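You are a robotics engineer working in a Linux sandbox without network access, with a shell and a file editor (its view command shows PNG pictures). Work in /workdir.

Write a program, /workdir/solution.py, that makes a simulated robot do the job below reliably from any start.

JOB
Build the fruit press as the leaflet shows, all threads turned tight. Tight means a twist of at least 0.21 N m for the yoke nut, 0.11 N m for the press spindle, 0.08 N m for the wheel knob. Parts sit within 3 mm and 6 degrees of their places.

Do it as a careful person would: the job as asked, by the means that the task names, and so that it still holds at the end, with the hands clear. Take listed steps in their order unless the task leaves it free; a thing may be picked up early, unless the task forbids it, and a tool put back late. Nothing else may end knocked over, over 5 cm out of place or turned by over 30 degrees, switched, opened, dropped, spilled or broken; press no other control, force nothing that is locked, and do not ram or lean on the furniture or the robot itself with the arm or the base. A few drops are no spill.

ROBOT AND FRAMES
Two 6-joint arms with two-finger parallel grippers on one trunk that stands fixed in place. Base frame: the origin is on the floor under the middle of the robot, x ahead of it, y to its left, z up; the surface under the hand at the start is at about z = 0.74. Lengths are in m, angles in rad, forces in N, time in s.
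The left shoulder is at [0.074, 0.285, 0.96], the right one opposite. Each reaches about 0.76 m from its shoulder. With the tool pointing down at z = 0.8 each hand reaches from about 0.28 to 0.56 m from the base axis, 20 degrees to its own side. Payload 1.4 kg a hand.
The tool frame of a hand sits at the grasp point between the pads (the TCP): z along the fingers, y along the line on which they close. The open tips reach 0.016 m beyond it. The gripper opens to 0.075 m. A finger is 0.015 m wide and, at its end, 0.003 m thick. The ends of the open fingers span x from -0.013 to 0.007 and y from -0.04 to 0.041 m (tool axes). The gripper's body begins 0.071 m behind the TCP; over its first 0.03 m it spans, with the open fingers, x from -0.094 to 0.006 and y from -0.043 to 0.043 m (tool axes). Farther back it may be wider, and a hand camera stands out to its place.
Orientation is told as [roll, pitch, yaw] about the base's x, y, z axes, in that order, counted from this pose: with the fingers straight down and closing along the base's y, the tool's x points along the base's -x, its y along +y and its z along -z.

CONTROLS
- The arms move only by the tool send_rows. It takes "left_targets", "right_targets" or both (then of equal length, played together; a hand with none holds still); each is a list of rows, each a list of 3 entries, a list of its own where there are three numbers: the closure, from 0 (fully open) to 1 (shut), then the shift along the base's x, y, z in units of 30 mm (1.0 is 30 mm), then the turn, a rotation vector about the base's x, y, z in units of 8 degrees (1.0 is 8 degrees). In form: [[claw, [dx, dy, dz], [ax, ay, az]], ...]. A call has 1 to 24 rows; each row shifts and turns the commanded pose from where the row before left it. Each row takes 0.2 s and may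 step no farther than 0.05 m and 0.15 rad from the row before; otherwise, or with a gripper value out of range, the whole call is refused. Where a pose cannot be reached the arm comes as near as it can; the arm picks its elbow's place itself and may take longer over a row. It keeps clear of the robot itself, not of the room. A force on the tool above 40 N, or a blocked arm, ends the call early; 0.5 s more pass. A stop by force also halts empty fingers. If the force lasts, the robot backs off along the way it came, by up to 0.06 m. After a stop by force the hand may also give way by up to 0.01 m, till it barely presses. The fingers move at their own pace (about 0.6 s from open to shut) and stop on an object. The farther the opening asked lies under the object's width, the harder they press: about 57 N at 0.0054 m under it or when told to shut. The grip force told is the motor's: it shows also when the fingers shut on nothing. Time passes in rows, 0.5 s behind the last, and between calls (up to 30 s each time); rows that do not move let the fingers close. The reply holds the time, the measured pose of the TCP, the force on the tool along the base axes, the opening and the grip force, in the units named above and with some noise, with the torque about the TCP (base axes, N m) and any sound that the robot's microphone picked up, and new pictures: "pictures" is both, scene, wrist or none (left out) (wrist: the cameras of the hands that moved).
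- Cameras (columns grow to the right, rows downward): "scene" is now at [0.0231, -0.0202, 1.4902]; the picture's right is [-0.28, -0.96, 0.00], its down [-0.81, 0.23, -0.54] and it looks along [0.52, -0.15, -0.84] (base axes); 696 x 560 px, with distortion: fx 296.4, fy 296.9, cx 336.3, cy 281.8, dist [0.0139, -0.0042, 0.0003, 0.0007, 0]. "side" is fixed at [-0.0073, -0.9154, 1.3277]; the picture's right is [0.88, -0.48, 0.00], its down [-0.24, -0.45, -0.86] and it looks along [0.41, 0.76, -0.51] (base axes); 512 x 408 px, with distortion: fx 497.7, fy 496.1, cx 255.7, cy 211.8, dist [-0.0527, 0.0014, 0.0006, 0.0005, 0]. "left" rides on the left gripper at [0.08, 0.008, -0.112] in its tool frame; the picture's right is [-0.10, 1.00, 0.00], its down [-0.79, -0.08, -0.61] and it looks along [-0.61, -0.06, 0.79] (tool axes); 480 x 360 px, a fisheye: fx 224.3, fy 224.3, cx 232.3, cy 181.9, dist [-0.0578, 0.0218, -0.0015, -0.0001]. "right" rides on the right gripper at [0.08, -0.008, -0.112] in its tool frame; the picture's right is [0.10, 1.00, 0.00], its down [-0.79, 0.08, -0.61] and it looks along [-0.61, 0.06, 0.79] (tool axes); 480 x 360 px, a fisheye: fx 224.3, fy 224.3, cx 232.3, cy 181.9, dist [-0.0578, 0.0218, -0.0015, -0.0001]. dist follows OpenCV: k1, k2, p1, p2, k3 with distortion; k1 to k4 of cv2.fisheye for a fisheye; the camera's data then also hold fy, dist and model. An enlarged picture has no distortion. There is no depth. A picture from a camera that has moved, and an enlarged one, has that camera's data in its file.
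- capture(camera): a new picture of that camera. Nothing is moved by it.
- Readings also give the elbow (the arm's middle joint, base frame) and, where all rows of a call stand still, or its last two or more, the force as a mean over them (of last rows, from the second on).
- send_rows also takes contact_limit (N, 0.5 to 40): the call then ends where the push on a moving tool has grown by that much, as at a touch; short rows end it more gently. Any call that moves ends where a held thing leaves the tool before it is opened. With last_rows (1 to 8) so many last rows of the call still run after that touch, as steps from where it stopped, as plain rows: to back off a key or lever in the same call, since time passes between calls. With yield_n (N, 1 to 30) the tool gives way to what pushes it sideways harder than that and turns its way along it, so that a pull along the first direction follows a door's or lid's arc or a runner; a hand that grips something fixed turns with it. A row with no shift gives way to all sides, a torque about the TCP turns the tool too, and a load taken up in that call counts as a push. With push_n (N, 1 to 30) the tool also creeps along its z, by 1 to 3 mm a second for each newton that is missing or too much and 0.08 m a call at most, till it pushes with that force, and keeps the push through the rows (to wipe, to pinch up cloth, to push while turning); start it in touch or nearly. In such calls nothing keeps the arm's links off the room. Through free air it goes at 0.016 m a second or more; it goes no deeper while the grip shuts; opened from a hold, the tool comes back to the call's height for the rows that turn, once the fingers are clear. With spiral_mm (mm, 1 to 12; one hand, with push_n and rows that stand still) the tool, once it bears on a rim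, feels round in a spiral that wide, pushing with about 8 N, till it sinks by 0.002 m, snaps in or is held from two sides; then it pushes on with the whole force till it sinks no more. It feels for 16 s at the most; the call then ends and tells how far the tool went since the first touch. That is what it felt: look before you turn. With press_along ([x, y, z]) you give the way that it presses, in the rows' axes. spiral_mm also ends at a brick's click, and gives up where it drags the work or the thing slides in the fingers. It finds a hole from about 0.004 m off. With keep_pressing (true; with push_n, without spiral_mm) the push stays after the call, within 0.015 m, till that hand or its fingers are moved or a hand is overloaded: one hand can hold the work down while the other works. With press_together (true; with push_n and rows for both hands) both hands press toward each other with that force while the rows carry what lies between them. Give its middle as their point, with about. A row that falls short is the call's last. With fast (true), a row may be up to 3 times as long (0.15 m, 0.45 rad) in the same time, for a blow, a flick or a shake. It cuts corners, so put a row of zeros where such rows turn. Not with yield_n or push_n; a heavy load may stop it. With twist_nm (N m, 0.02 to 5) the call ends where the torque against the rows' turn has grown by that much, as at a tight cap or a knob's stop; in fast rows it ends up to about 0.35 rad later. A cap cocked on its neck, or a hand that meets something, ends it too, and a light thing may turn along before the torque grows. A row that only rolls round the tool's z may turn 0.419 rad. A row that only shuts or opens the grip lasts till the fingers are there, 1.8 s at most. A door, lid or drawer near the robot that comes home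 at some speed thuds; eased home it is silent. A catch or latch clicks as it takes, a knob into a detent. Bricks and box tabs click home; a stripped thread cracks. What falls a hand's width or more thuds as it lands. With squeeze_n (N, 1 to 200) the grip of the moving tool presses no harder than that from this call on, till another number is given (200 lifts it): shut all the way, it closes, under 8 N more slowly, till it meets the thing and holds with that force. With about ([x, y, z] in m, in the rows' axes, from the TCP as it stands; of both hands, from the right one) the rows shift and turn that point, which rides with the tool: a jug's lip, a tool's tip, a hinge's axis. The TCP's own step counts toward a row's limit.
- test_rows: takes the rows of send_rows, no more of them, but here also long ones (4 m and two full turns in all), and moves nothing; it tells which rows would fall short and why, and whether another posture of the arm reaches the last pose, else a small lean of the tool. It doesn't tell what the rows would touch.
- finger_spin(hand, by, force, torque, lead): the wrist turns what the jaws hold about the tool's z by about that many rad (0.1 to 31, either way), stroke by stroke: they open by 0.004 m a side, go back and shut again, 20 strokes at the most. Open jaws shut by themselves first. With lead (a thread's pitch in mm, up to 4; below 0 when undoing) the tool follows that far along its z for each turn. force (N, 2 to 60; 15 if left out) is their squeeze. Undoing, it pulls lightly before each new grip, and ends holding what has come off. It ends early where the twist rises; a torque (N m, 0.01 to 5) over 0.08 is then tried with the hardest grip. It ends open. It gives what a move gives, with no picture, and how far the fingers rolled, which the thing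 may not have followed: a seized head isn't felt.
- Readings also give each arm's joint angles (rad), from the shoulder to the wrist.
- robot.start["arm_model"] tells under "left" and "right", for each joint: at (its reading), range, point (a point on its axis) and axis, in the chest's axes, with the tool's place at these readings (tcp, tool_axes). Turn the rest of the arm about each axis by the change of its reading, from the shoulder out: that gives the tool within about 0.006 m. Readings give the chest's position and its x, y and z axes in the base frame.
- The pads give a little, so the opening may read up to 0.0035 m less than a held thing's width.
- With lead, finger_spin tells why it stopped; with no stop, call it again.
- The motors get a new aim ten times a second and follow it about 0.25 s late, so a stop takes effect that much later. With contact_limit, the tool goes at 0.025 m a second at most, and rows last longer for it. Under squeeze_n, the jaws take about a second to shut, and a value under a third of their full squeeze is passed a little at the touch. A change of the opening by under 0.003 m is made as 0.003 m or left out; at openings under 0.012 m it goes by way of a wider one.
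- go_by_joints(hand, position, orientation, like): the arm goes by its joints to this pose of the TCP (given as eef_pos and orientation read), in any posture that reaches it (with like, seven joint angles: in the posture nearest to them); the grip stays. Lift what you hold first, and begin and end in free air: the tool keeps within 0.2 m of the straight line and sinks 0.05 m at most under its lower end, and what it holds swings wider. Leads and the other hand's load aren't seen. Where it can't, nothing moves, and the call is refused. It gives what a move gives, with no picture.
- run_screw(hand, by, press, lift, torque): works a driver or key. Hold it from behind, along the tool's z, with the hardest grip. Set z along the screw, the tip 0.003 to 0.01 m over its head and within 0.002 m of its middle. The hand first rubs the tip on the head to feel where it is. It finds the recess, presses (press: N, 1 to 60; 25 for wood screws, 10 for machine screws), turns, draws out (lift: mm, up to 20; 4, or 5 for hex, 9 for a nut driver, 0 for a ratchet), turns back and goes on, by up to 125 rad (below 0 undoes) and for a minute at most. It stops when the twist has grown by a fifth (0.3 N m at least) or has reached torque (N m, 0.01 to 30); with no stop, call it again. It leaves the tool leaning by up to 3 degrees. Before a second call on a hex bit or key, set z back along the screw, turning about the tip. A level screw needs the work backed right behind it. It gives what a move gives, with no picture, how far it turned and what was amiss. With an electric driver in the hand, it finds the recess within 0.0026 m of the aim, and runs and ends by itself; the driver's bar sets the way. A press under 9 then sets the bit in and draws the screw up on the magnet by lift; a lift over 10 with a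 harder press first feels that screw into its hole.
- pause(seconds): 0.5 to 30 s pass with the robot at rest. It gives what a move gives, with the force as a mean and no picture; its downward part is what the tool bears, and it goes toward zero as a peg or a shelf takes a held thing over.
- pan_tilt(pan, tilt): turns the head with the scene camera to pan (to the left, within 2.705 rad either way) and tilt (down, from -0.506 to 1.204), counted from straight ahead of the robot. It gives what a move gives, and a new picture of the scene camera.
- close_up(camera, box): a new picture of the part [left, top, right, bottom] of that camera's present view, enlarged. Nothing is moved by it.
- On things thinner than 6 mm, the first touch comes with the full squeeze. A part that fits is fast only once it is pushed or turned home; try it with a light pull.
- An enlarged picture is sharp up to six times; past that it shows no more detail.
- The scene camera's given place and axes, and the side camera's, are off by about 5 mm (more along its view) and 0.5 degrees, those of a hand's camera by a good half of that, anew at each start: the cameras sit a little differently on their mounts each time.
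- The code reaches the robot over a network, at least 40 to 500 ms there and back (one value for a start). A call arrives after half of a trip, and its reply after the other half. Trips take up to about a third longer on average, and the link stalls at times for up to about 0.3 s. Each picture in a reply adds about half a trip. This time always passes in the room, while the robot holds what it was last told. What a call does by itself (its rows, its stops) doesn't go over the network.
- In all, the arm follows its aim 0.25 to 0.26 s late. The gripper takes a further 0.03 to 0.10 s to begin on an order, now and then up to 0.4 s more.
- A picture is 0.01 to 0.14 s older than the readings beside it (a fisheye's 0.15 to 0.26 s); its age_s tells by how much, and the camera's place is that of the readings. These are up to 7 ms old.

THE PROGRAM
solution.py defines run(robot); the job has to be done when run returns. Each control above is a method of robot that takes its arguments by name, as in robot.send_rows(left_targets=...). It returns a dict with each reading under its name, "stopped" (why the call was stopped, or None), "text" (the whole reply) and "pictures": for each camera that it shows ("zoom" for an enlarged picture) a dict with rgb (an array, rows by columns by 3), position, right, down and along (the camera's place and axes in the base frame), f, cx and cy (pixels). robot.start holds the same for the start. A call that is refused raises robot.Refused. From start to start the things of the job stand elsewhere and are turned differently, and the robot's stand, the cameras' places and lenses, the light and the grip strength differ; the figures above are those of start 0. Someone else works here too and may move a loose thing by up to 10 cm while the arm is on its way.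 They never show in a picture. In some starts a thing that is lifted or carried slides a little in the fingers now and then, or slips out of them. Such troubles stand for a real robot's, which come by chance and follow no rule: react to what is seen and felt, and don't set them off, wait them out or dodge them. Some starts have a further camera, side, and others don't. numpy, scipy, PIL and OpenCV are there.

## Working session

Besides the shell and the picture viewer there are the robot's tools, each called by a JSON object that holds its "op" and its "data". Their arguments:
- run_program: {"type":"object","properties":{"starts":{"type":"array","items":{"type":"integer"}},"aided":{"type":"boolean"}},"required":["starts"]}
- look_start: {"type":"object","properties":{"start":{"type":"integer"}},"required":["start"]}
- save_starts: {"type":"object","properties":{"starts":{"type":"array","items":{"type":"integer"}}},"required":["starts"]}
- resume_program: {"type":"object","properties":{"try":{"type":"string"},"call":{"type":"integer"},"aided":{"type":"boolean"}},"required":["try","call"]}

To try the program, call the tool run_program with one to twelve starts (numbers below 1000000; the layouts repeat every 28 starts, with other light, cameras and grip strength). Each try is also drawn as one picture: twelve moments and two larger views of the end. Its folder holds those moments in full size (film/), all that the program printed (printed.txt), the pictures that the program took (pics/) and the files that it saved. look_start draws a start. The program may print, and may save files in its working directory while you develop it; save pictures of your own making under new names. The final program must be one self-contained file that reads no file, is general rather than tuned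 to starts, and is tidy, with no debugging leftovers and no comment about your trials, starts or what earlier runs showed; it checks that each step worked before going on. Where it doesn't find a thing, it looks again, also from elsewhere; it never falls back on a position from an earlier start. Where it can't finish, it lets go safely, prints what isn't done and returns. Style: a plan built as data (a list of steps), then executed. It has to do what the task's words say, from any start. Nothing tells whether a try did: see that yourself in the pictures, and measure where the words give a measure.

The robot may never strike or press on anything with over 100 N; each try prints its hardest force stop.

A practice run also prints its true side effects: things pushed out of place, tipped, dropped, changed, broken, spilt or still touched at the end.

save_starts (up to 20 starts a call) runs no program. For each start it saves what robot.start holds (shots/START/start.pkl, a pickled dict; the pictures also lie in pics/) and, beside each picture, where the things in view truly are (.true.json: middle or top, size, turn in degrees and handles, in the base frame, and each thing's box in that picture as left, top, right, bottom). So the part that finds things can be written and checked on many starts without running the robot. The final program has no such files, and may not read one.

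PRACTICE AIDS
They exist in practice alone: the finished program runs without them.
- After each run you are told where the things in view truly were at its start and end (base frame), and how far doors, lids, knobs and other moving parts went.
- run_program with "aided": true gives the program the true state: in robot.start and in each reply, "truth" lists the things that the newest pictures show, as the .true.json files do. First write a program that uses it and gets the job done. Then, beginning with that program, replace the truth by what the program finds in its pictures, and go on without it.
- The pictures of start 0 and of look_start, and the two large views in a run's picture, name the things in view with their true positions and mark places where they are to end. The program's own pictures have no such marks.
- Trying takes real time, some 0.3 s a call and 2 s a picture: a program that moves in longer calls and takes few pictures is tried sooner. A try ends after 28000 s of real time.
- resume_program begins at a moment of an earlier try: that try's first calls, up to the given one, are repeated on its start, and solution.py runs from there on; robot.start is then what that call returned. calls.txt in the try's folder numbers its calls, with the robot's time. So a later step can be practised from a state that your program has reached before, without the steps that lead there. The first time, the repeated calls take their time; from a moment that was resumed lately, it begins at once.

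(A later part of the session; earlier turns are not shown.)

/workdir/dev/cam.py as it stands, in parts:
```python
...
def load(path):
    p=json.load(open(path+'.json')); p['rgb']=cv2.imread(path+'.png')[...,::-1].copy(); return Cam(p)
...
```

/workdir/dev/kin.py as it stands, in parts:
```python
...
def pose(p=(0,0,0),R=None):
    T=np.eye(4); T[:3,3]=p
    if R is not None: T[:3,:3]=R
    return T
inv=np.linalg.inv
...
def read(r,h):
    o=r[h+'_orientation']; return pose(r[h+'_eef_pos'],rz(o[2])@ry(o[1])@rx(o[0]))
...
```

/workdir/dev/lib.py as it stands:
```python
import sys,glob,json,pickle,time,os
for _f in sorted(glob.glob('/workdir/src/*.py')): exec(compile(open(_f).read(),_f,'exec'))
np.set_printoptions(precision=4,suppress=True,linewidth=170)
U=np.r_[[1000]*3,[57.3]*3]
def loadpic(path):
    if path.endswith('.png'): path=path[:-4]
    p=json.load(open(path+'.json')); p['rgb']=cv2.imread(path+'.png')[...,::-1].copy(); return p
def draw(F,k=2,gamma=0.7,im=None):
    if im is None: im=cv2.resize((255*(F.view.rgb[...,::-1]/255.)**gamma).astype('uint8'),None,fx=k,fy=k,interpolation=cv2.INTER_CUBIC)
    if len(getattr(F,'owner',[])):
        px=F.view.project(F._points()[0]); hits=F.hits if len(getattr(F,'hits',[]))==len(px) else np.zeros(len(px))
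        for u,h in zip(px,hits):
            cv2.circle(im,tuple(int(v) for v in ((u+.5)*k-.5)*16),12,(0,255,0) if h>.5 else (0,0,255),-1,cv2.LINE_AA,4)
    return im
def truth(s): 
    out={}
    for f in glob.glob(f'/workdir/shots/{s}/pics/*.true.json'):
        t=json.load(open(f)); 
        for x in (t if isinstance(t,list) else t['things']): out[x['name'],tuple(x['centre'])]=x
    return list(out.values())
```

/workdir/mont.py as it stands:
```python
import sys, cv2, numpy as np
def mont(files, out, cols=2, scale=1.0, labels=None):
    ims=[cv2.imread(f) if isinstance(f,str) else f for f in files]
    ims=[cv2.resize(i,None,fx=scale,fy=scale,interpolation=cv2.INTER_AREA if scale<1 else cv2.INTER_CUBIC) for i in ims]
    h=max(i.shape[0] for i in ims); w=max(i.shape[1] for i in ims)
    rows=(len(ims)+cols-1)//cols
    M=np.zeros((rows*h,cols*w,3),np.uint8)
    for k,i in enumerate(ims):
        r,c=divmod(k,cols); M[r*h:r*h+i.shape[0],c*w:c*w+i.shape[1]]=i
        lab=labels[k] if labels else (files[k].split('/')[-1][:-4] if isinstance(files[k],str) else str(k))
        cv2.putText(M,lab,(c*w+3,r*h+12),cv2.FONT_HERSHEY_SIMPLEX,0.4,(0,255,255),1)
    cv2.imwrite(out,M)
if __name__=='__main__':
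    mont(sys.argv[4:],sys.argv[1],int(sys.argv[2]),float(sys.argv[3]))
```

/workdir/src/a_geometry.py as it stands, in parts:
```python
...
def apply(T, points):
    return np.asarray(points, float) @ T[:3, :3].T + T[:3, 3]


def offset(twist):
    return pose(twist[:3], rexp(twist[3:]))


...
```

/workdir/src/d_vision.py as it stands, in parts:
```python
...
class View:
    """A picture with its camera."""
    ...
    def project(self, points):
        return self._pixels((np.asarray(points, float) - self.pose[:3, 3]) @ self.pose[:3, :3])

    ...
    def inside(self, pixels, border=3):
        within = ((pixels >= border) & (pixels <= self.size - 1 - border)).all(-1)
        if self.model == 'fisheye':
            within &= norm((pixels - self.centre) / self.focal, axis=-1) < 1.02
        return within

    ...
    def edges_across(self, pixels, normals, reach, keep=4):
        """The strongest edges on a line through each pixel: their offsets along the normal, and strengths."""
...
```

View /workdir/v/a.png

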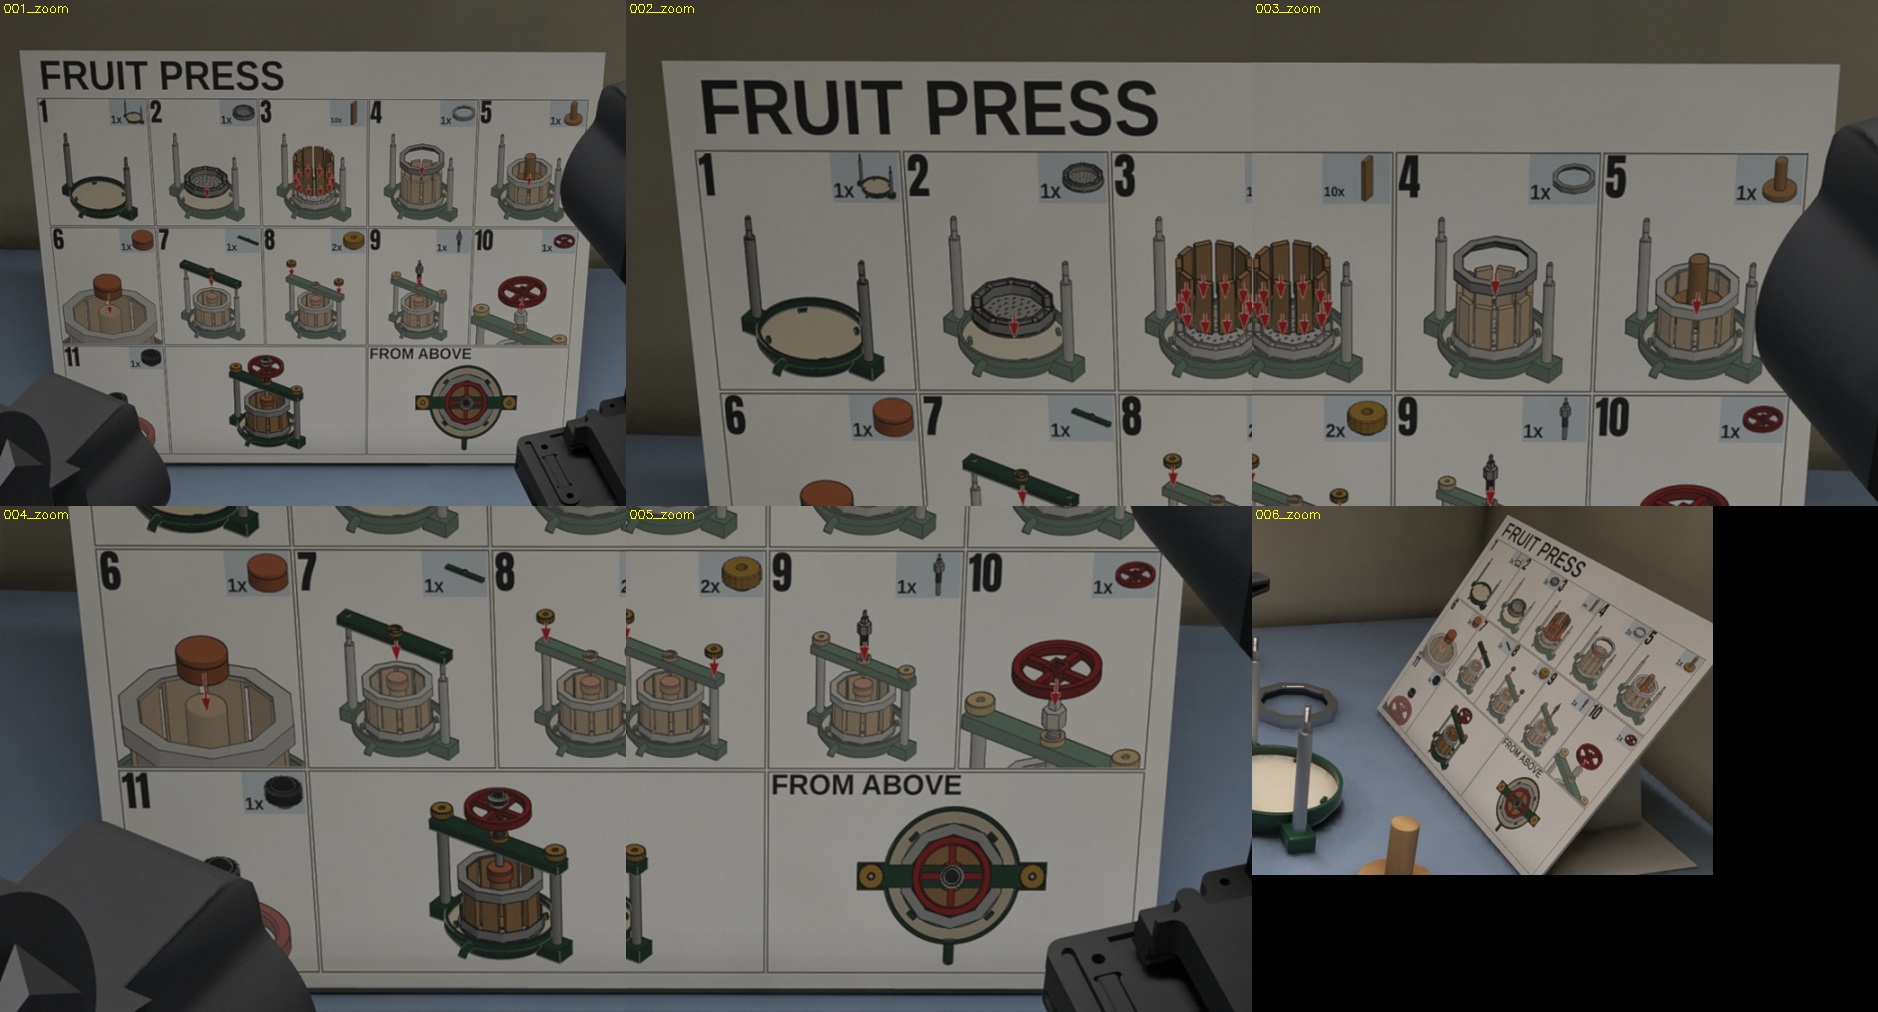

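View /workdir/v/b.png

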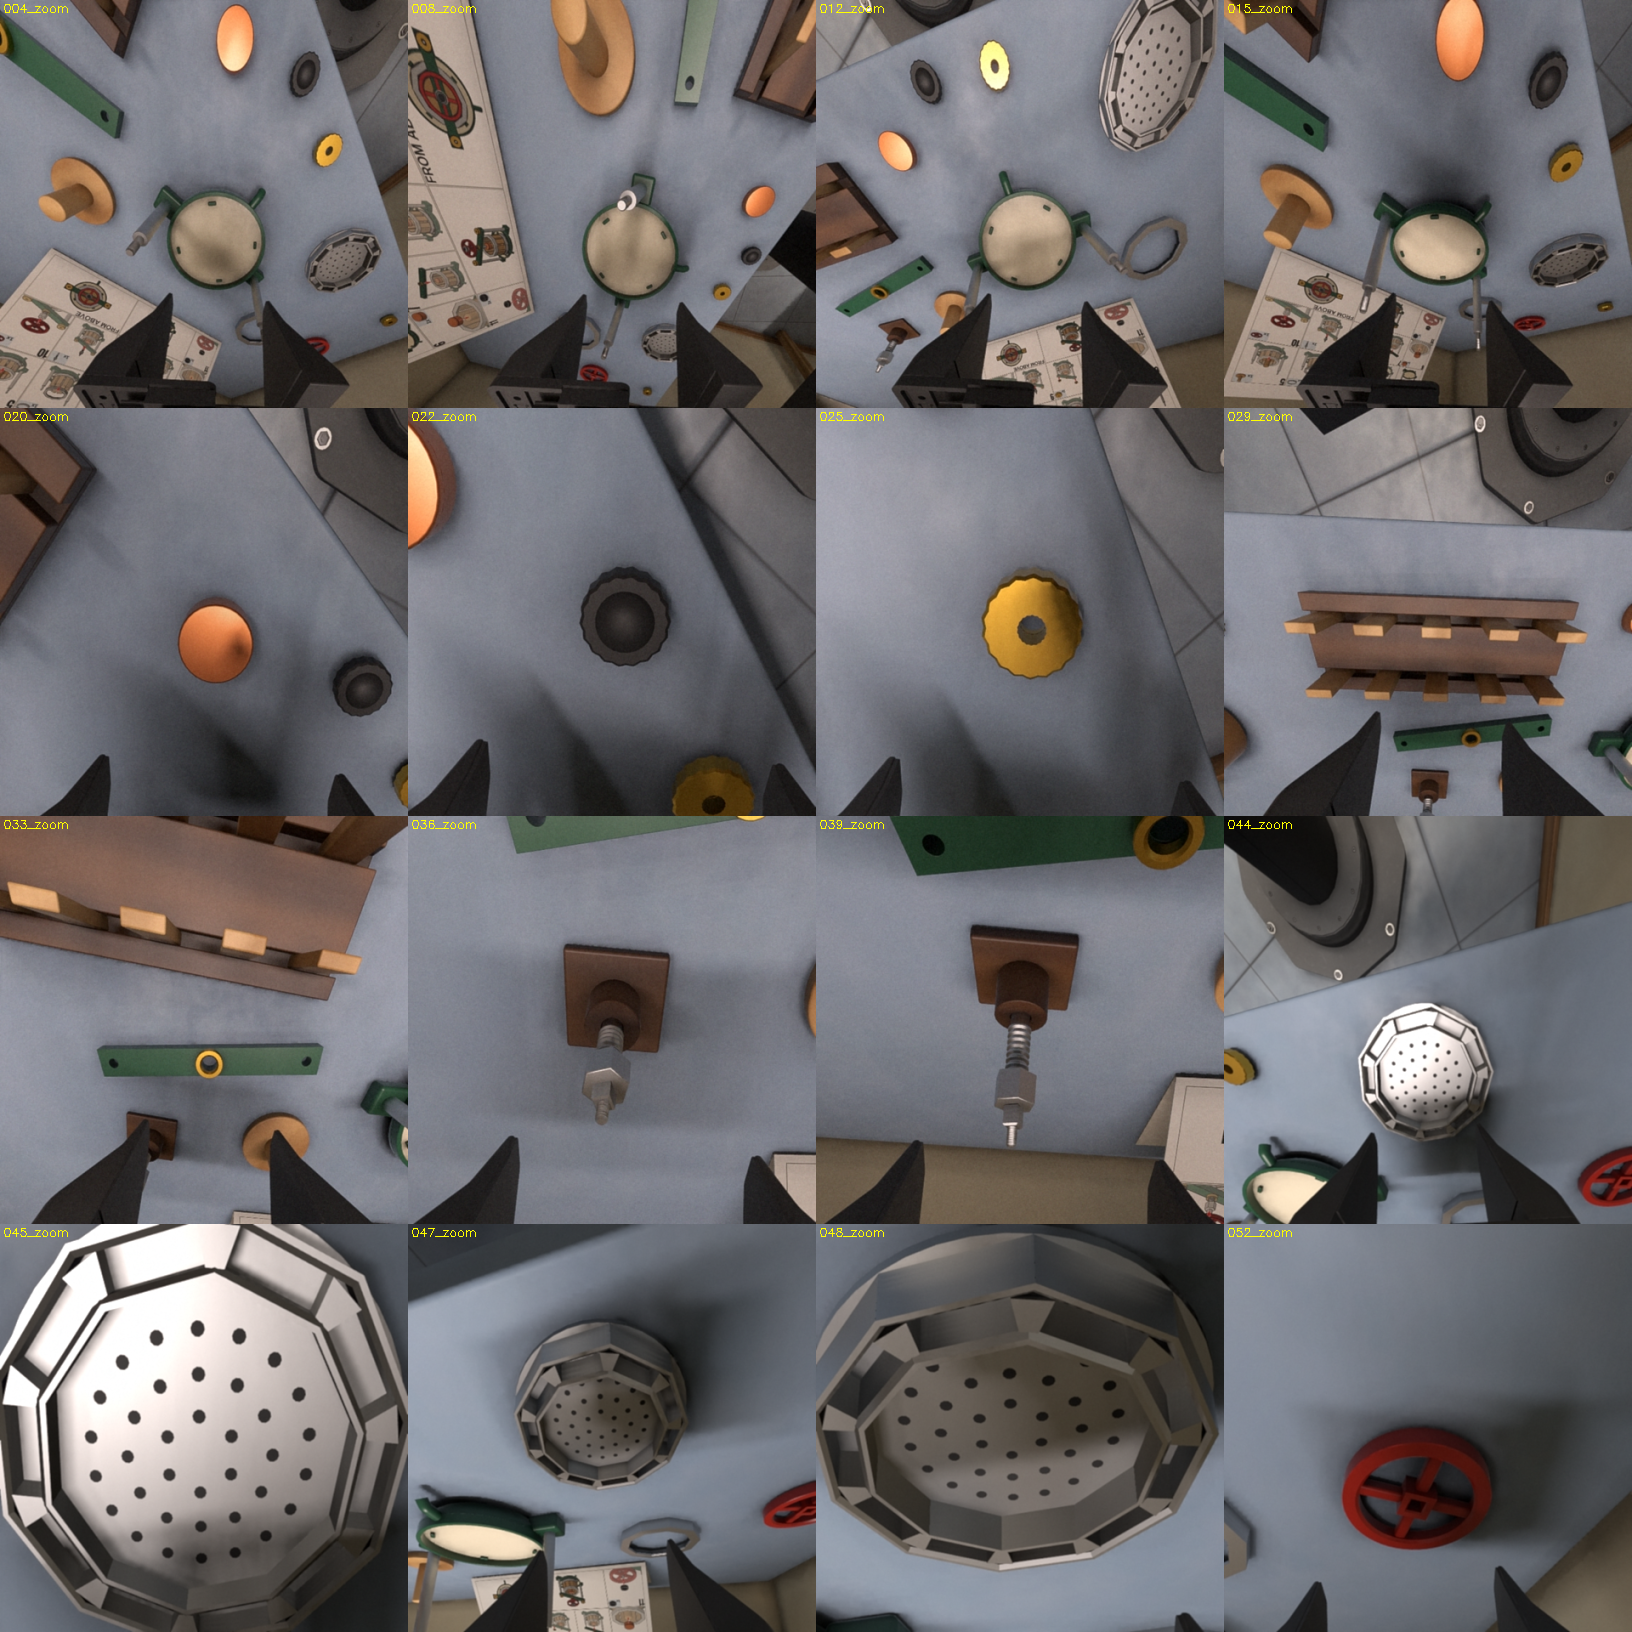

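```bash
cd /workdir && ls runs/011_start12/pics/*.png; python3 mont.py v/a.png 4 1 runs/011_start12/pics/00[2356]_zoom.png runs/011_start15/pics/00[2356]_zoom.png; cat runs/011_start12/pics/002_zoom.json; cat dev/e2.py; cat dev/g1.py; cat runs/011_start12/calls.txt | cut -c1-200 | head -20
```

```text
runs/011_start12/pics/000_left.png
runs/011_start12/pics/000_right.png
runs/011_start12/pics/000_scene.png
runs/011_start12/pics/000_side.png
runs/011_start12/pics/002_zoom.png
runs/011_start12/pics/003_zoom.png
runs/011_start12/pics/005_zoom.png
runs/011_start12/pics/006_zoom.png
runs/011_start12/pics/009_scene.png
runs/011_start12/pics/010_zoom.png
runs/011_start12/pics/011_zoom.png
runs/011_start12/pics/012_zoom.png
runs/011_start12/pics/013_zoom.png
runs/011_start12/pics/014_zoom.png
runs/011_start12/pics/015_zoom.png
runs/011_start12/pics/016_zoom.png
runs/011_start12/pics/017_zoom.png
runs/011_start12/pics/018_zoom.png
{"position": [0.2172, 0.2665, 1.1053], "right": [0.0997, 0.995, -0.0027], "down": [0.7889, -0.0773, 0.6096], "along": [0.6063, -0.0629, -0.7927], "f": 613.4, "cx": 214.2, "cy": 213.9, "age_s": 0.207}from shapes_p import *
from cam import MOUNT
import kin,pickle
U=np.r_[[1000]*3,[57.3]*3]
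def jac(h,q):
    T,P,A=chain(h,q); R=T[:3,:3]
    return np.vstack([R.T@np.cross(A,T[:3,3]-P).T,R.T@A.T])
def grav(h,q):
    T,P,A=chain(h,q)
    pts=[(P[1]+P[2])/2,(P[2]+P[3])/2,(P[3]+P[4])/2,apply(T,[.04,0,.11])]; m=[1.4,1.0,.4,.9]; first=[1,2,3,5]
    return np.array([sum(A[j]@np.cross(p-P[j],[0,0,-9.81*mm]) for p,mm,f in zip(pts,m,first) if f>=j) for j in range(6)])
def adj(T):
    R,p=T[:3,:3],T[:3,3]; K=np.array([[0,-p[2],p[1]],[p[2],0,-p[0]],[-p[1],p[0],0]]); return np.block([[R,K@R],[np.zeros((3,3)),R]])
def data(s,h):
    mv,tr=pickle.load(open(f'../runs/010_start{s}/mv.pkl','rb')); D=[]
    for o in pickle.load(open(f'e1_{s}.pkl','rb')):
        if o['h']!=h: continue
        H=o['R']@inv(MOUNT[h]); q=inverse(h,H); E=twist_of(inv(H)@o['T']@inv(MOUNT[h])); qc=inverse(h,o['cmd'][h]); qp=kin.myq(h,mv[o['mv']-1]['r'][h+'_joint angles'])
        D.append(dict(q=q,E=E,J=jac(h,q),g=grav(h,q),lag=qc-q,dir=np.tanh((q-qp)/.02),H=H,Hr=kin.read(o['r'],h)))
    return D
FE=dict(off=(lambda d:d['J'],.03),mount=(lambda d:np.eye(6)*[1,1,1,2,2,2],.003),world=(lambda d:adj(inv(d['H']))*[1,1,1,2,2,2],.002),grav=(lambda d:d['J']*(d['g']/[1,5,5,1,1,1]),.02),
 scale=(lambda d:d['J']*d['q'],.02),dirn=(lambda d:d['J']*d['dir'],.005),lag=(lambda d:d['J']*d['lag'],.5),sin=(lambda d:np.c_[d['J']*np.sin(d['q']),d['J']*np.cos(d['q'])],.01),sin2=(lambda d:np.c_[d['J']*np.sin(2*d['q']),d['J']*np.cos(2*d['q'])],.005))
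W=adj(inv(pose([0,0,-.1])))/np.r_[[.0004]*3,[.002]*3][:,None]
def fit(D,fs):
    X=np.array([np.hstack([FE[f][0](d)*FE[f][1] for f in fs]) for d in D]); Y=np.array([d['E'] for d in D]); WX=W@X; WY=Y@W.T; n=X.shape[2]
    A=np.einsum('nij,nik->jk',WX,WX)+np.eye(n); b=np.einsum('nij,ni->j',WX,WY)
    loo=np.array([Y[i]-X[i]@np.linalg.solve(A-WX[i].T@WX[i],b-WX[i].T@WY[i]) for i in range(len(D))])
    return np.linalg.solve(A,b),loo
if __name__=='__main__':
  DD={(s,h):data(s,h) for s in range(4) for h in HANDS}
  print('cam vs reading',(np.array([twist_of(inv(d['H'])@d['Hr']) for d in DD[0,'left']])*U).std(0))
  for fs in (['mount'],['off','mount'],['off','mount','world'],['off','mount','grav'],['off','mount','scale'],['off','mount','dirn'],['off','mount','lag'],['off','mount','dirn','grav'],['off','mount','dirn','scale'],['off','mount','dirn','sin'],['off','mount','dirn','grav','scale','world'],['off','mount','dirn','grav','sin','sin2','world']):
    loo=np.vstack([fit(D,fs)[1] for D in DD.values()]); print(fs,(np.sqrt((loo**2).mean(0))*U).round(2))
  fs=['off','mount','dirn','grav']
  for k,D in DD.items():
    x=fit(D,fs)[0].reshape(-1,6); print(k,'off',(x[0]*.03*57.3).round(1),'dir',(x[2]*.005*57.3).round(2),'grav',(x[3]*.02*57.3).round(1),'mount',(x[1]*.003*np.r_[[1000]*3,[114]*3]).round(1))
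from lib import *
from cam import MOUNT
L=pickle.load(open('../runs/009_start0/log.pkl','rb'))
print([(i,e['cam'],e['tag'],round(e['pic']['f']),e['r'][e['cam']+'_width'] if e['cam'] in HANDS else '') for i,e in enumerate(L)])
ims=[]
for e in L:
    if e['cam'] not in HANDS or e['pic'].get('model'): continue
    h=e['cam']; v=View(e['pic']); v.pose=MOUNT[h]; w=e['r'][h+'_width']*500
    im=cv2.resize((255*(v.rgb[...,::-1]/255.)**.55).astype('uint8'),None,fx=1.25,fy=1.25,interpolation=cv2.INTER_CUBIC)
    for s in(1,-1):
        sec=lambda z,x1,t:[(-7,s*w,z),(x1,s*w,z),(x1,s*(w+t),z),(-7,s*(w+t),z)]
        S=np.array([sec(-16,4,2.8),sec(0,17,5),sec(12,29,8),sec(30,47,14)])*MM; px=(v.project(S)*1.25*16).astype(int)
        for k in range(4): cv2.polylines(im,[px[:,k]],False,(0,255,255),1,cv2.LINE_AA,4)
        cv2.polylines(im,[px[0]],True,(0,255,255),1,cv2.LINE_AA,4)
    ims.append(im)
while len(ims)%3: ims.append(ims[0]*0)
ims=ims[:6]
cv2.imwrite('../v/a.png',np.vstack([np.hstack(ims[i:i+3]) for i in range(0,len(ims),3)]))
1 0.8 s send_rows
2 0.9 s close_up
3 1.2 s close_up
4 2.7 s send_rows
5 2.8 s close_up
6 3.0 s close_up
7 5.5 s send_rows
8 5.7 s capture
9 6.0 s close_up
10 6.2 s close_up
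11 6.4 s close_up
12 6.6 s close_up
13 6.8 s close_up
14 7.0 s close_up
15 7.2 s close_up
16 7.4 s close_up
17 7.6 s close_up
```

View /workdir/v/a.png

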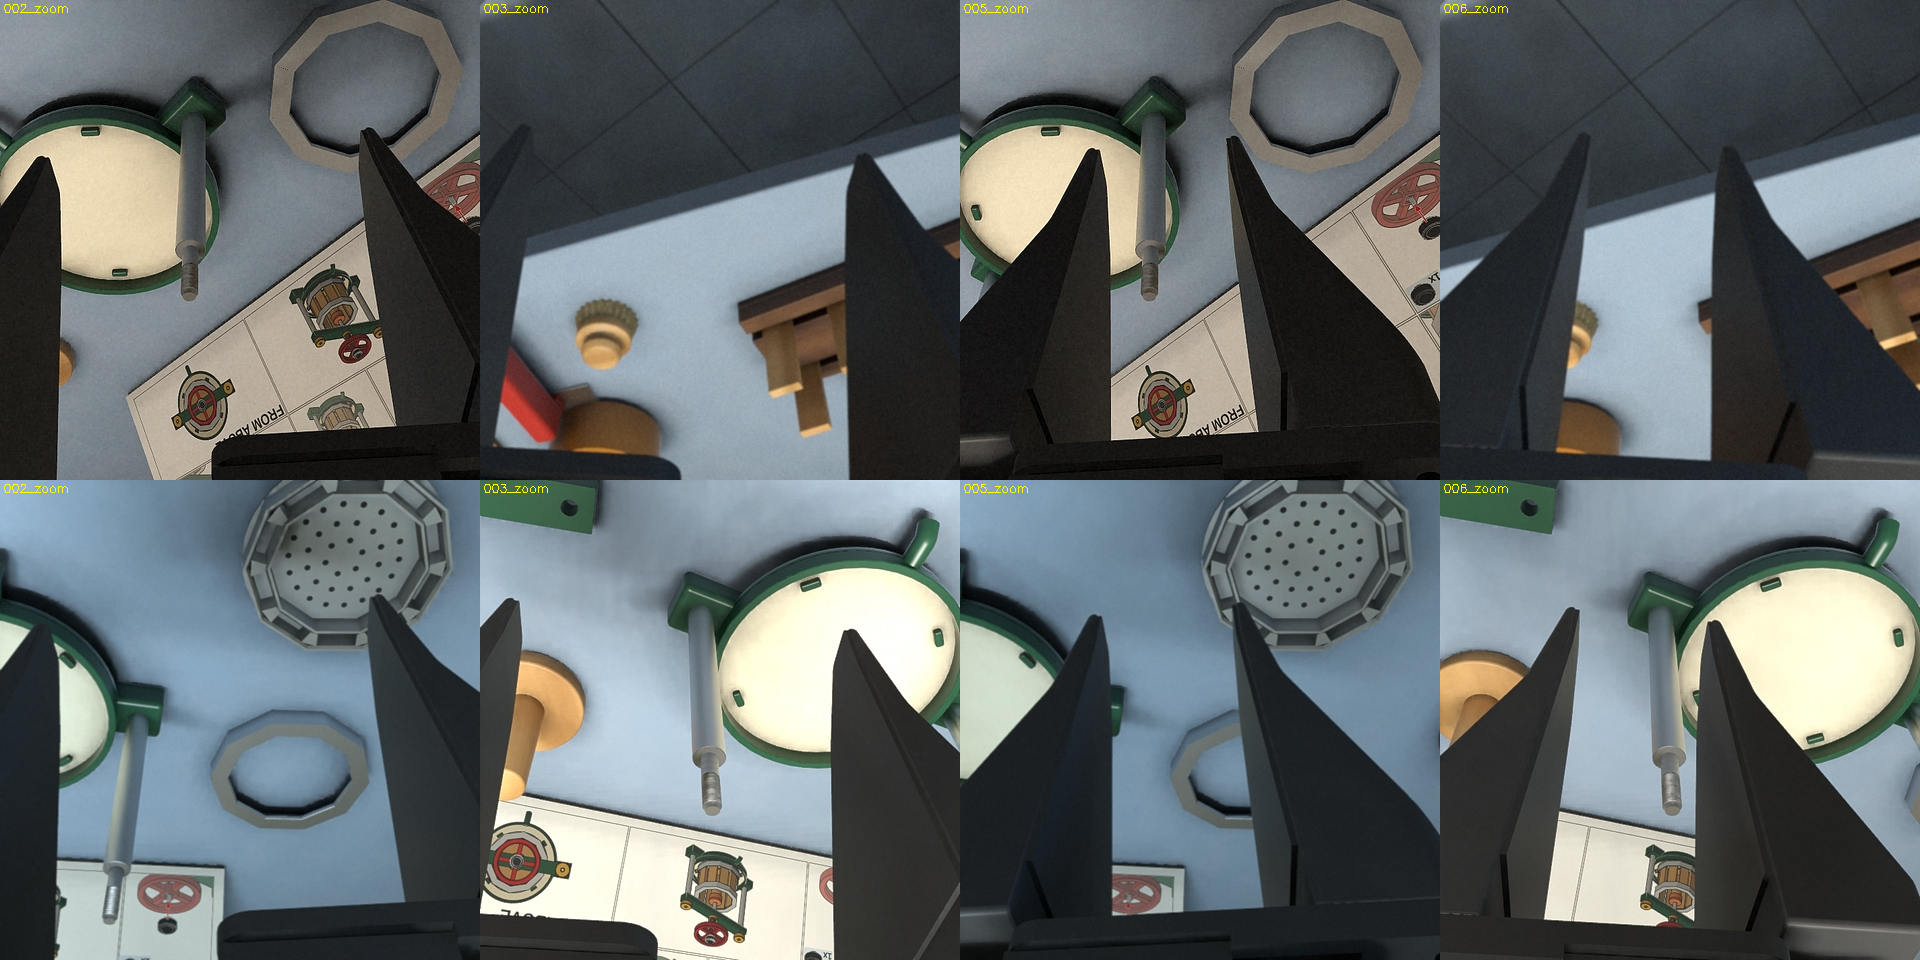

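```bash
cd /workdir/dev && export OMP_NUM_THREADS=1 OPENBLAS_NUM_THREADS=1 && cat > g2.py <<'EOF'
from lib import *
import kin
from scipy.optimize import least_squares
obs=[]
for s in range(12,20):
    L,st=pickle.load(open(f'../runs/011_start{s}/log.pkl','rb'))
    for e in L:
        h=e['cam']; v=View(e['pic']); v.pose=inv(kin.read(e['r'],h))@v.pose
        obs.append(dict(v=v,k=(s-12)*2+(h=='right'),w=e['r'][h+'_width']*500,h=h))
print([o['w'] for o in obs[:8]]); print(np.array([o['v'].pose[:3,3] for o in obs if o['h']=='left']).T*1000)
ZI=[-8,2,14,28]; ZO=[-8,-1,6,14,24]
P0=np.array([4,-16,11,19,31,45, 2.8,4,5,6.5,9,12,0.5])
def lines(P):
    inner=[(P[0],0,P[1])]+[(x,0,z) for x,z in zip(P[2:6],ZI)]
    outer=[(-7,P[6],P[1])]+[(-7,y,z) for y,z in zip(P[7:12],ZO)]
    tip=[(-7,P[6],P[1]),(-7,P[12],P[1])]
    tip2=[(-7,P[12]*0,P[1]),inner[0]]
    out=[]
    for pl,n in ((inner,8),(outer,8),(tip,6),(tip2,6)):
        for a,b in zip(pl,pl[1:]):
            a,b=np.array(a,float),np.array(b,float)
            out+=[np.r_[a+(b-a)*t,b-a] for t in (np.arange(n)+.5)/n]
    return np.array(out)
def pts(o,P,m):
    E=lines(P); E=np.vstack([(E+[0,o['w'],0,0,0,0])*[1,s,1,1,s,1] for s in(1,-1)])*MM
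    T=o['v'].pose@offset(m*np.r_[[MM]*3,[DEG]*3])@inv(o['v'].pose); T=inv(T)
    a=o['v'].project(apply(T,E[:,:3])); b=o['v'].project(apply(T,E[:,:3]+E[:,3:]*.01)); d=(b-a)/norm(b-a,axis=1,keepdims=True)
    return a,np.c_[-d[:,1],d[:,0]]
P=P0.copy(); M=np.zeros((16,6))
for it,reach in enumerate([22,16,12,8,6,4,3,3,2]):
    tg=[]
    for o in obs:
        a,n=pts(o,P,M[o['k']]); w,s=o['v'].edges_across(a,n,reach,1); tg.append((a+n*w,n,s[:,0]*o['v'].inside(a)))
    def res(x):
        P=x[:len(P0)]; M=x[len(P0):].reshape(16,6)
        return np.concatenate([((pts(o,P,M[o['k']])[0]-t)*n).sum(1)*s/(reach/3) for o,(t,n,s) in zip(obs,tg)]+[(M/[2,2,2,.3,.3,.3]).ravel()*1.5,(P-P0)/3,[(P[1]+16)*5]])
    r=least_squares(res,np.r_[P,M.ravel()],loss='cauchy',max_nfev=4); P=r.x[:len(P0)]; M=r.x[len(P0):].reshape(16,6); print(reach,P.round(1),np.median(abs(r.fun))*reach/3)
print(M.round(1)); print(M.mean(0),M.std(0))
ims=[]
for o in obs[:4]+obs[12:16]:
    im=(255*(o['v'].rgb[...,::-1]/255.)**.55).astype('uint8')
    for u in pts(o,P,M[o['k']])[0]: cv2.circle(im,tuple((u*16).astype(int).tolist()),12,(0,255,255),-1,cv2.LINE_AA,4)
    ims.append(im[100:400])
cv2.imwrite('../v/a.png',np.vstack([np.hstack(ims[i:i+4]) for i in(0,4)]))
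EOF
time python3 g2.py
```

```text
[37.55, 37.55, 15.25, 15.100000000000001, 37.449999999999996, 37.449999999999996, 15.2, 15.2]
[[-80.4403 -80.4401 -80.5201 -80.6201 -80.2723 -80.2718 -80.482  -80.482  -79.6489 -79.6346 -79.6045 -79.2061 -79.7849 -79.6837 -80.5254 -80.5254]
 [  7.8157   7.7157   7.7316   7.7313   8.381    8.281    8.1523   8.1523   7.4249   7.4858   7.6405   8.0421   7.2327   7.2328   7.788    7.788 ]
 [111.9552 111.955  111.9449 111.9458 111.9291 111.9281 111.7007 111.7007 111.6315 111.6311 112.1058 112.1027 111.9801 112.0789 111.5741 111.5741]]
22 [  4.  -15.9  11.   19.   30.9  44.9   2.7   3.8   4.9   6.3   8.8  12.    0.5] 2.6141617970010014
16 [  3.9 -15.6  10.9  18.9  30.6  44.7   2.6   4.    5.2   6.5   8.6  12.2   0.5] 1.8331135532983514
12 [  3.9 -15.6  10.9  18.9  30.6  44.7   2.6   4.    5.2   6.5   8.6  12.2   0.5] 1.6707164397222265
8 [  3.8 -15.2  10.6  18.5  29.7  44.3   2.6   4.    5.3   6.4   8.2  12.5   0.5] 0.983902399537303
6 [  3.8 -15.2  10.6  18.5  29.7  44.3   2.6   4.    5.3   6.4   8.2  12.5   0.5] 0.9204745624592032
4 [  3.8 -15.2  10.6  18.5  29.7  44.3   2.6   4.    5.3   6.4   8.2  12.5   0.5] 0.6425853847139865
3 [  3.8 -15.2  10.6  18.5  29.7  44.3   2.6   4.    5.3   6.4   8.2  12.5   0.5] 0.46167916519043306
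3 [  3.8 -15.2  10.6  18.5  29.7  44.3   2.6   4.    5.3   6.4   8.2  12.5   0.5] 0.46167916519043306
2 [  3.9 -15.3  10.8  18.4  29.2  44.1   2.4   3.8   5.    6.2   8.   12.3   0.5] 0.18451386606140438
[[ 0.6 -0.5 -0.9  1.   0.6 -0.2]
 [ 0.2 -0.2  1.2 -0.1 -0.  -0. ]
 [-0.3 -0.4  1.3  0.3 -0.2 -0.3]
 [ 0.4  0.9 -0.5 -0.7  0.2  0.4]
 [-0.1 -0.  -1.2  0.3  0.   0. ]
 [ 0.5  0.9  0.4 -1.7  0.7 -0.4]
 [ 0.3  0.3  1.7 -0.5  0.2 -0.2]
 [ 0.7  0.2  1.5 -0.4  0.8  0. ]
 [-0.1  0.1  1.7  0.   0.1  0.1]
 [-0.9  0.   0.1  0.5 -1.2 -1.5]
 [ 0.3 -0.5 -0.2  1.2  1.   0. ]
 [-0.3 -0.4  1.7  0.4 -0.3  0.1]
 [-0.9 -0.1 -0.1  0.3 -0.3  0. ]
 [ 0.8 -0.2 -0.8  0.3  0.9 -0.1]
 [-0.2  0.4  0.  -0.8 -0.4 -0.7]
 [-0.8  0.6  0.6 -1.1 -0.8 -0. ]]
[ 0.0088  0.079   0.417  -0.0496  0.0887 -0.1693] [0.5496 0.4363 0.9784 0.7444 0.6064 0.421 ]
real	0m30.316s
user	0m29.773s
sys	0m0.292s
```

View /workdir/v/a.png

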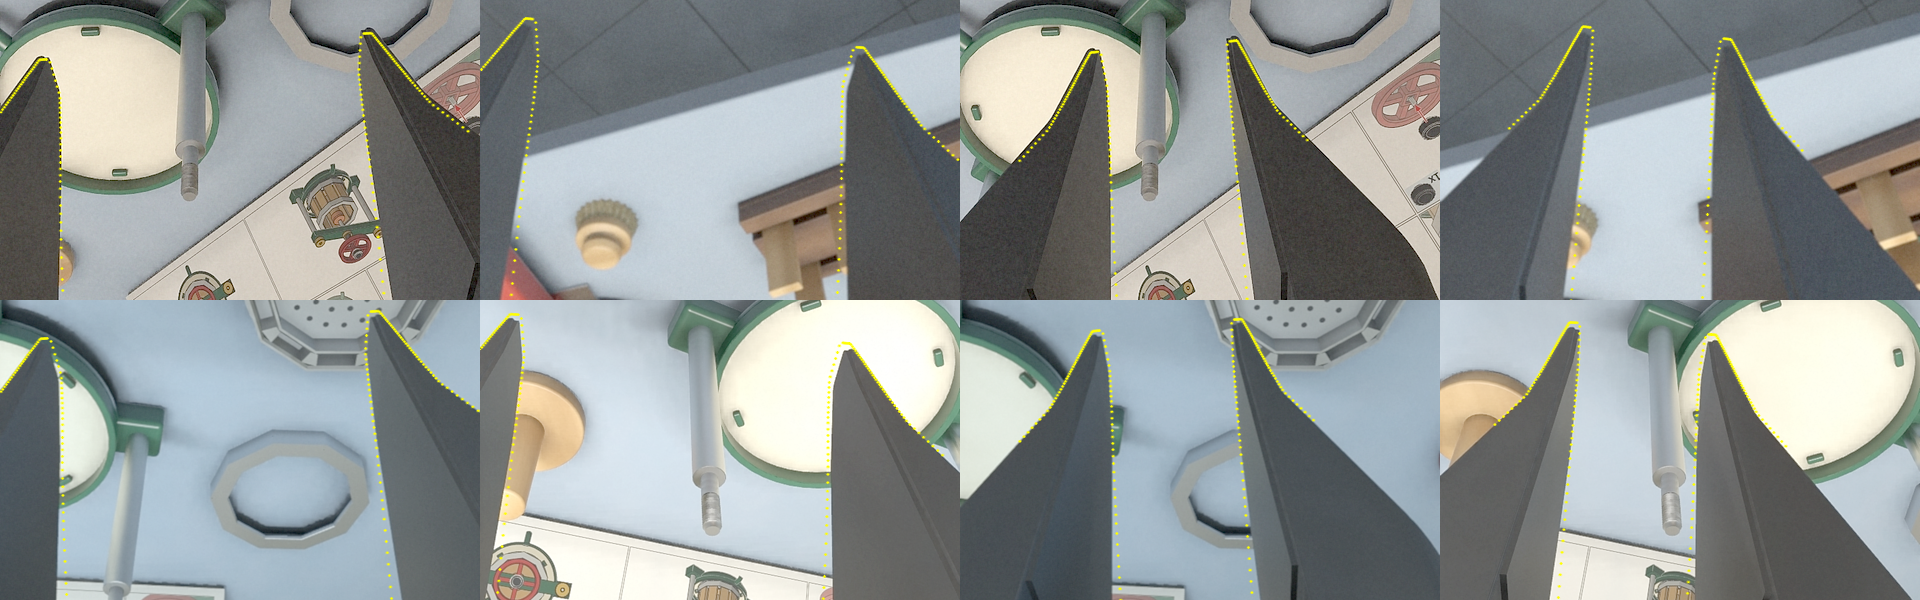

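```bash
cd /workdir/dev && export OMP_NUM_THREADS=1 OPENBLAS_NUM_THREADS=1 && python3 - <<'EOF'
s=open('g2.py').read()
a=s.index('for it,reach in'); b=s.index('print(M.round')
s=s[:a]+'''nP=len(P0)
for it,reach in enumerate([25,20,16,12,10,8,6,5,4,3,3,3,3]):
    rowsJ=[];rowsr=[]
    for o in obs:
        k=o['k']; a,n=pts(o,P,M[k]); w,s=o['v'].edges_across(a,n,reach,1); s=s[:,0]*o['v'].inside(a); w=w[:,0]
        J=np.zeros((len(a),nP+96))
        for j in range(nP): J[:,j]=((pts(o,P+np.eye(nP)[j]*.01,M[k])[0]-a)*n).sum(1)/.01
        for j in range(6): J[:,nP+6*k+j]=((pts(o,P,M[k]+np.eye(6)[j]*.01)[0]-a)*n).sum(1)/.01
        W=np.sqrt(s/(1+(w/(reach/2.5))**2)**2); rowsJ.append(J*W[:,None]); rowsr.append(w*W)
    J=np.vstack(rowsJ); r=np.concatenate(rowsr); x=np.r_[P,M.ravel()]; x0=np.r_[P0,np.zeros(96)]; pr=np.r_[np.full(nP,1/2.),np.tile(1/np.array([2,2,2,.25,.25,.25]),16)]**2
    x=x+np.linalg.solve(J.T@J+np.diag(pr),J.T@r+pr*(x0-x)); P=x[:nP]; M=x[nP:].reshape(16,6); print(reach,P.round(1),np.median(abs(r)))
'''+s[b:]
open('g2.py','w').write(s)
EOF
time python3 g2.py | tail -22
```

```text
4 [  4.1 -13.6   9.3  17.9  25.2  34.4   2.6   3.7   4.9   6.2   7.7  11.9   0.5] 0.20270227
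3 [  4.  -13.6   9.3  17.9  25.2  34.6   2.6   3.7   4.9   6.2   7.7  11.9   0.5] 0.18451059
3 [  4.  -13.6   9.3  17.8  25.2  34.8   2.6   3.7   5.    6.2   7.7  11.9   0.5] 0.17761678
3 [  4.  -13.6   9.2  17.8  25.2  34.9   2.7   3.7   5.    6.2   7.7  11.9   0.5] 0.17805235
3 [  4.  -13.6   9.2  17.8  25.1  35.    2.7   3.7   5.    6.2   7.7  11.9   0.5] 0.17180452
[[ 2.5 -0.5 -2.2  0.2 -0.   0.2]
 [ 0.1 -0.7  3.3 -0.  -0.   0. ]
 [-1.5 -1.1  2.4  0.1  0.3 -0.1]
 [ 0.7  3.  -2.5 -0.2  0.1  0.2]
 [-0.3  0.5 -3.6  0.1  0.1  0.2]
 [ 1.4  1.5 -2.1 -0.2  0.3  0.1]
 [ 0.7  1.3  2.6 -0.   0.1 -0.2]
 [ 2.1  0.9  2.7  0.   0.2 -0. ]
 [-0.1  0.5  0.6 -0.1  0.1  0.1]
 [-2.1  1.3 -1.8  0.1  0.1 -0. ]
 [ 0.8 -4.2 -1.7  0.2  0.7 -0.3]
 [-1.2 -0.4  2.   0.4  0.1  0. ]
 [-2.1  0.2 -1.8  0.1  0.2  0. ]
 [ 3.3  1.1 -6.3  0.2  0.   0. ]
 [-0.7  3.4 -7.2 -0.2  0.  -0.4]
 [-2.9  3.5  0.6  0.   0.1 -0.1]]
[ 0.0428  0.6389 -0.9481  0.0378  0.1393 -0.017 ] [1.7011 1.8399 3.0663 0.1542 0.1772 0.1572]
real	0m6.404s
user	0m6.184s
sys	0m0.189s
```

View /workdir/v/a.png

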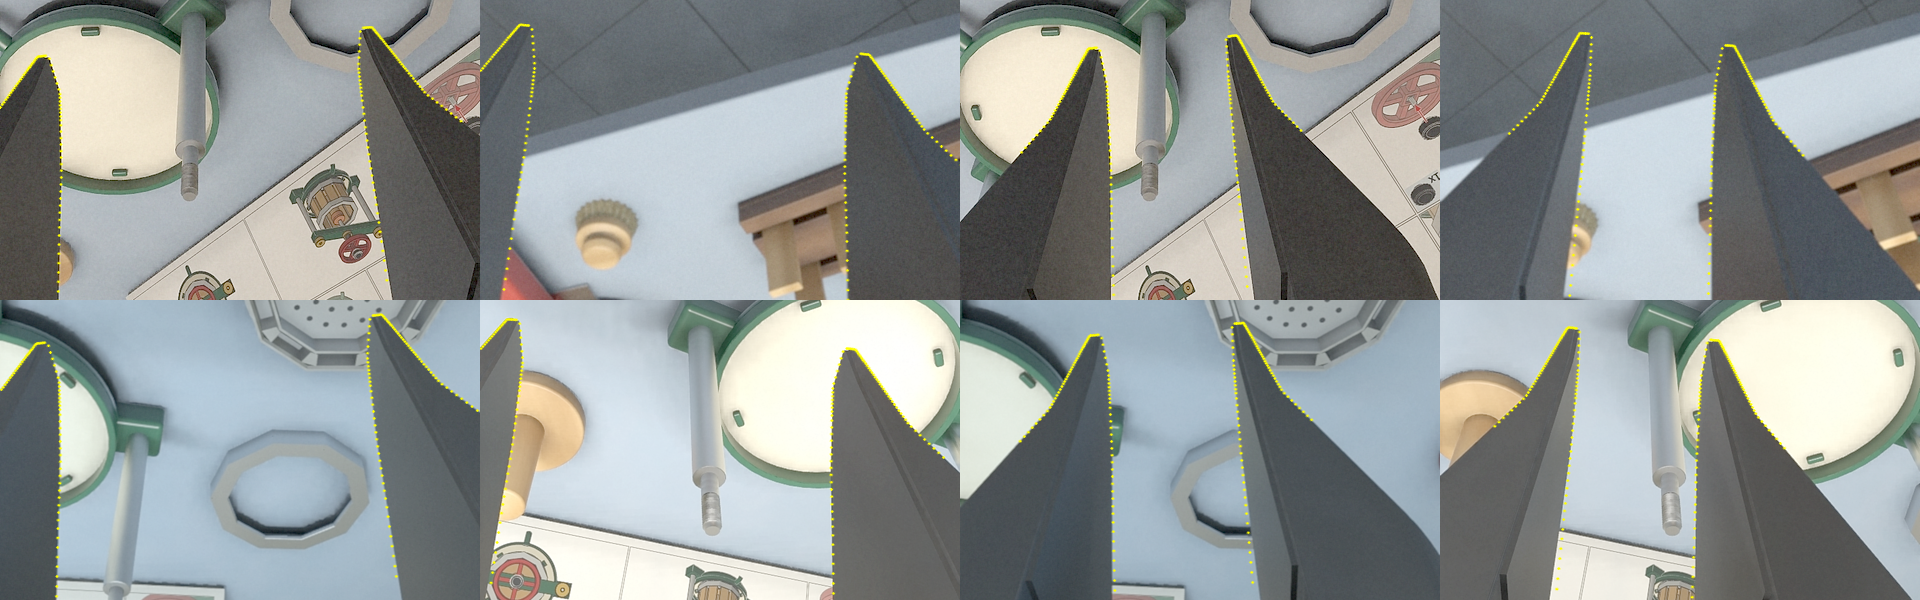

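```bash
cd /workdir && head -c 5000 runs/006_start0/printed.txt; echo; echo ......; head -c 5000 runs/007_start0/printed.txt; ls runs/006_start0 runs/007_start0
```

```text
 3 6.6 right [ 0.4532 -0.1284  0.8277] lag [1.2 3.6 7.7] [ 0.6 -0.5 -0.2] F [1.0, 0.8, 0.1] M [0.0, 0.07, -0.03] w 0.038 0.0
STOP stopped in row 2 (right hand): the force on the tool changed by as much as was asked; the commanded pose now lies on the row's line, as far along as the tool got
   TEXT ["stopped in row 2 (right hand): the force on the tool changed by as much as was asked; the commanded pose now lies on the row's line, as far along as the tool got"]
 5 10.5 right [ 0.4543 -0.1266  0.7776] lag [0. 0. 0.] [0. 0. 0.] F [-0.3, -0.1, 1.1] M [-0.01, 0.01, 0.02] w 0.038 0.0
 6 11.9 right [ 0.4544 -0.1254  0.7778] lag [0.1 1.2 0.2] [ 0.6 -0.4 -3.3] F [0.8, 1.4, -0.6] M [-0.31, 0.55, -0.78] w 0.0034 56.6
 8 14.1 right [ 0.4526 -0.125   0.7783] lag [13.3  5.6  0.7] [ 1.8 -2.6 -3.4] F [6.8, 3.8, 0.5] M [-0.19, 0.71, -0.73] w 0.004 56.8
 9 15.7 right [ 0.4511 -0.1255  0.7786] lag [26.8  9.1  1. ] [ 3.2 -5.2 -3.6] F [7.6, 3.7, 0.0] M [-0.15, 0.67, -0.72] w 0.0042 56.9
 10 17.4 right [ 0.4499 -0.1255  0.7788] lag [40.6 13.1  1.2] [ 4.3 -8.  -3.4] F [10.0, 2.9, 0.2] M [-0.06, 0.65, -0.65] w 0.0047 57.7
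 11 19.0 right [ 0.4468 -0.1267  0.7787] lag [52.5 15.9  1.1] [  5.2 -10.4  -2. ] F [13.5, 2.2, 0.6] M [0.08, 0.53, -0.43] w 0.0051 56.9
 12 20.7 right [ 0.4399 -0.1283  0.7792] lag [60.6 18.3  1.6] [  5.4 -12.   -0.4] F [14.3, 2.1, -0.2] M [0.09, 0.49, -0.26] w 0.0055 57.3
 13 22.3 right [ 0.4271 -0.1294  0.7799] lag [62.8 21.2  2.3] [  5.6 -12.6   0.2] F [15.0, 2.1, -0.6] M [0.04, 0.36, -0.13] w 0.0053 56.9
 14 23.9 right [ 0.4126 -0.1309  0.7807] lag [63.3 23.7  3.1] [  5.9 -12.7   0.4] F [14.1, 2.0, -6.7] M [0.03, 0.35, -0.18] w 0.0051 57.0

......
 1 26.4 right [ 0.4008 -0.1294  0.7809] lag [ 1.2 -4.4  0.3] [-0.7 -0.4 -0.4] F [13.8, 0.5, -8.0] M [0.1, 0.29, -0.09] w 0.0051 57.2
 2 27.8 right [ 0.3897 -0.1273  0.7816] lag [ 3.1 -8.3  1. ] [-1.7 -0.8 -1. ] F [15.2, -0.2, -6.5] M [0.03, 0.25, -0.15] w 0.0049 56.5
 3 29.3 right [ 0.3778 -0.1246  0.7823] lag [  4.2 -11.6   1.7] [-2.5 -1.  -1.6] F [14.7, -1.5, -5.1] M [-0.02, 0.18, -0.13] w 0.0047 57.1
 4 31.0 right [ 0.3805 -0.1243  0.7829] lag [-53.1 -31.3   2.3] [-6.8  9.6 -1.9] F [0.1, -3.5, 1.2] M [0.17, 0.18, -0.2] w 0.0036 56.7
 5 32.2 right [ 0.3731 -0.1175  0.7813] lag [-60.5 -24.5   0.7] [-5.6 11.4 -0.9] F [-0.2, 0.3, 1.4] M [-0.06, -0.02, 0.01] w 0.0295 0.1
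 6 34.1 right [ 0.3698 -0.1209  0.9401] lag [-63.8 -27.9 -10.5] [-6.8 13.  -0.7] F [0.0, -0.5, -1.0] M [0.01, -0.05, 0.04] w 0.0295 0.1
runs/006_start0:
calls.txt
film
film.png
log.pkl
pics
printed.txt
solution.py

runs/007_start0:
calls.txt
film
film.png
pics
printed.txt
solution.py
```

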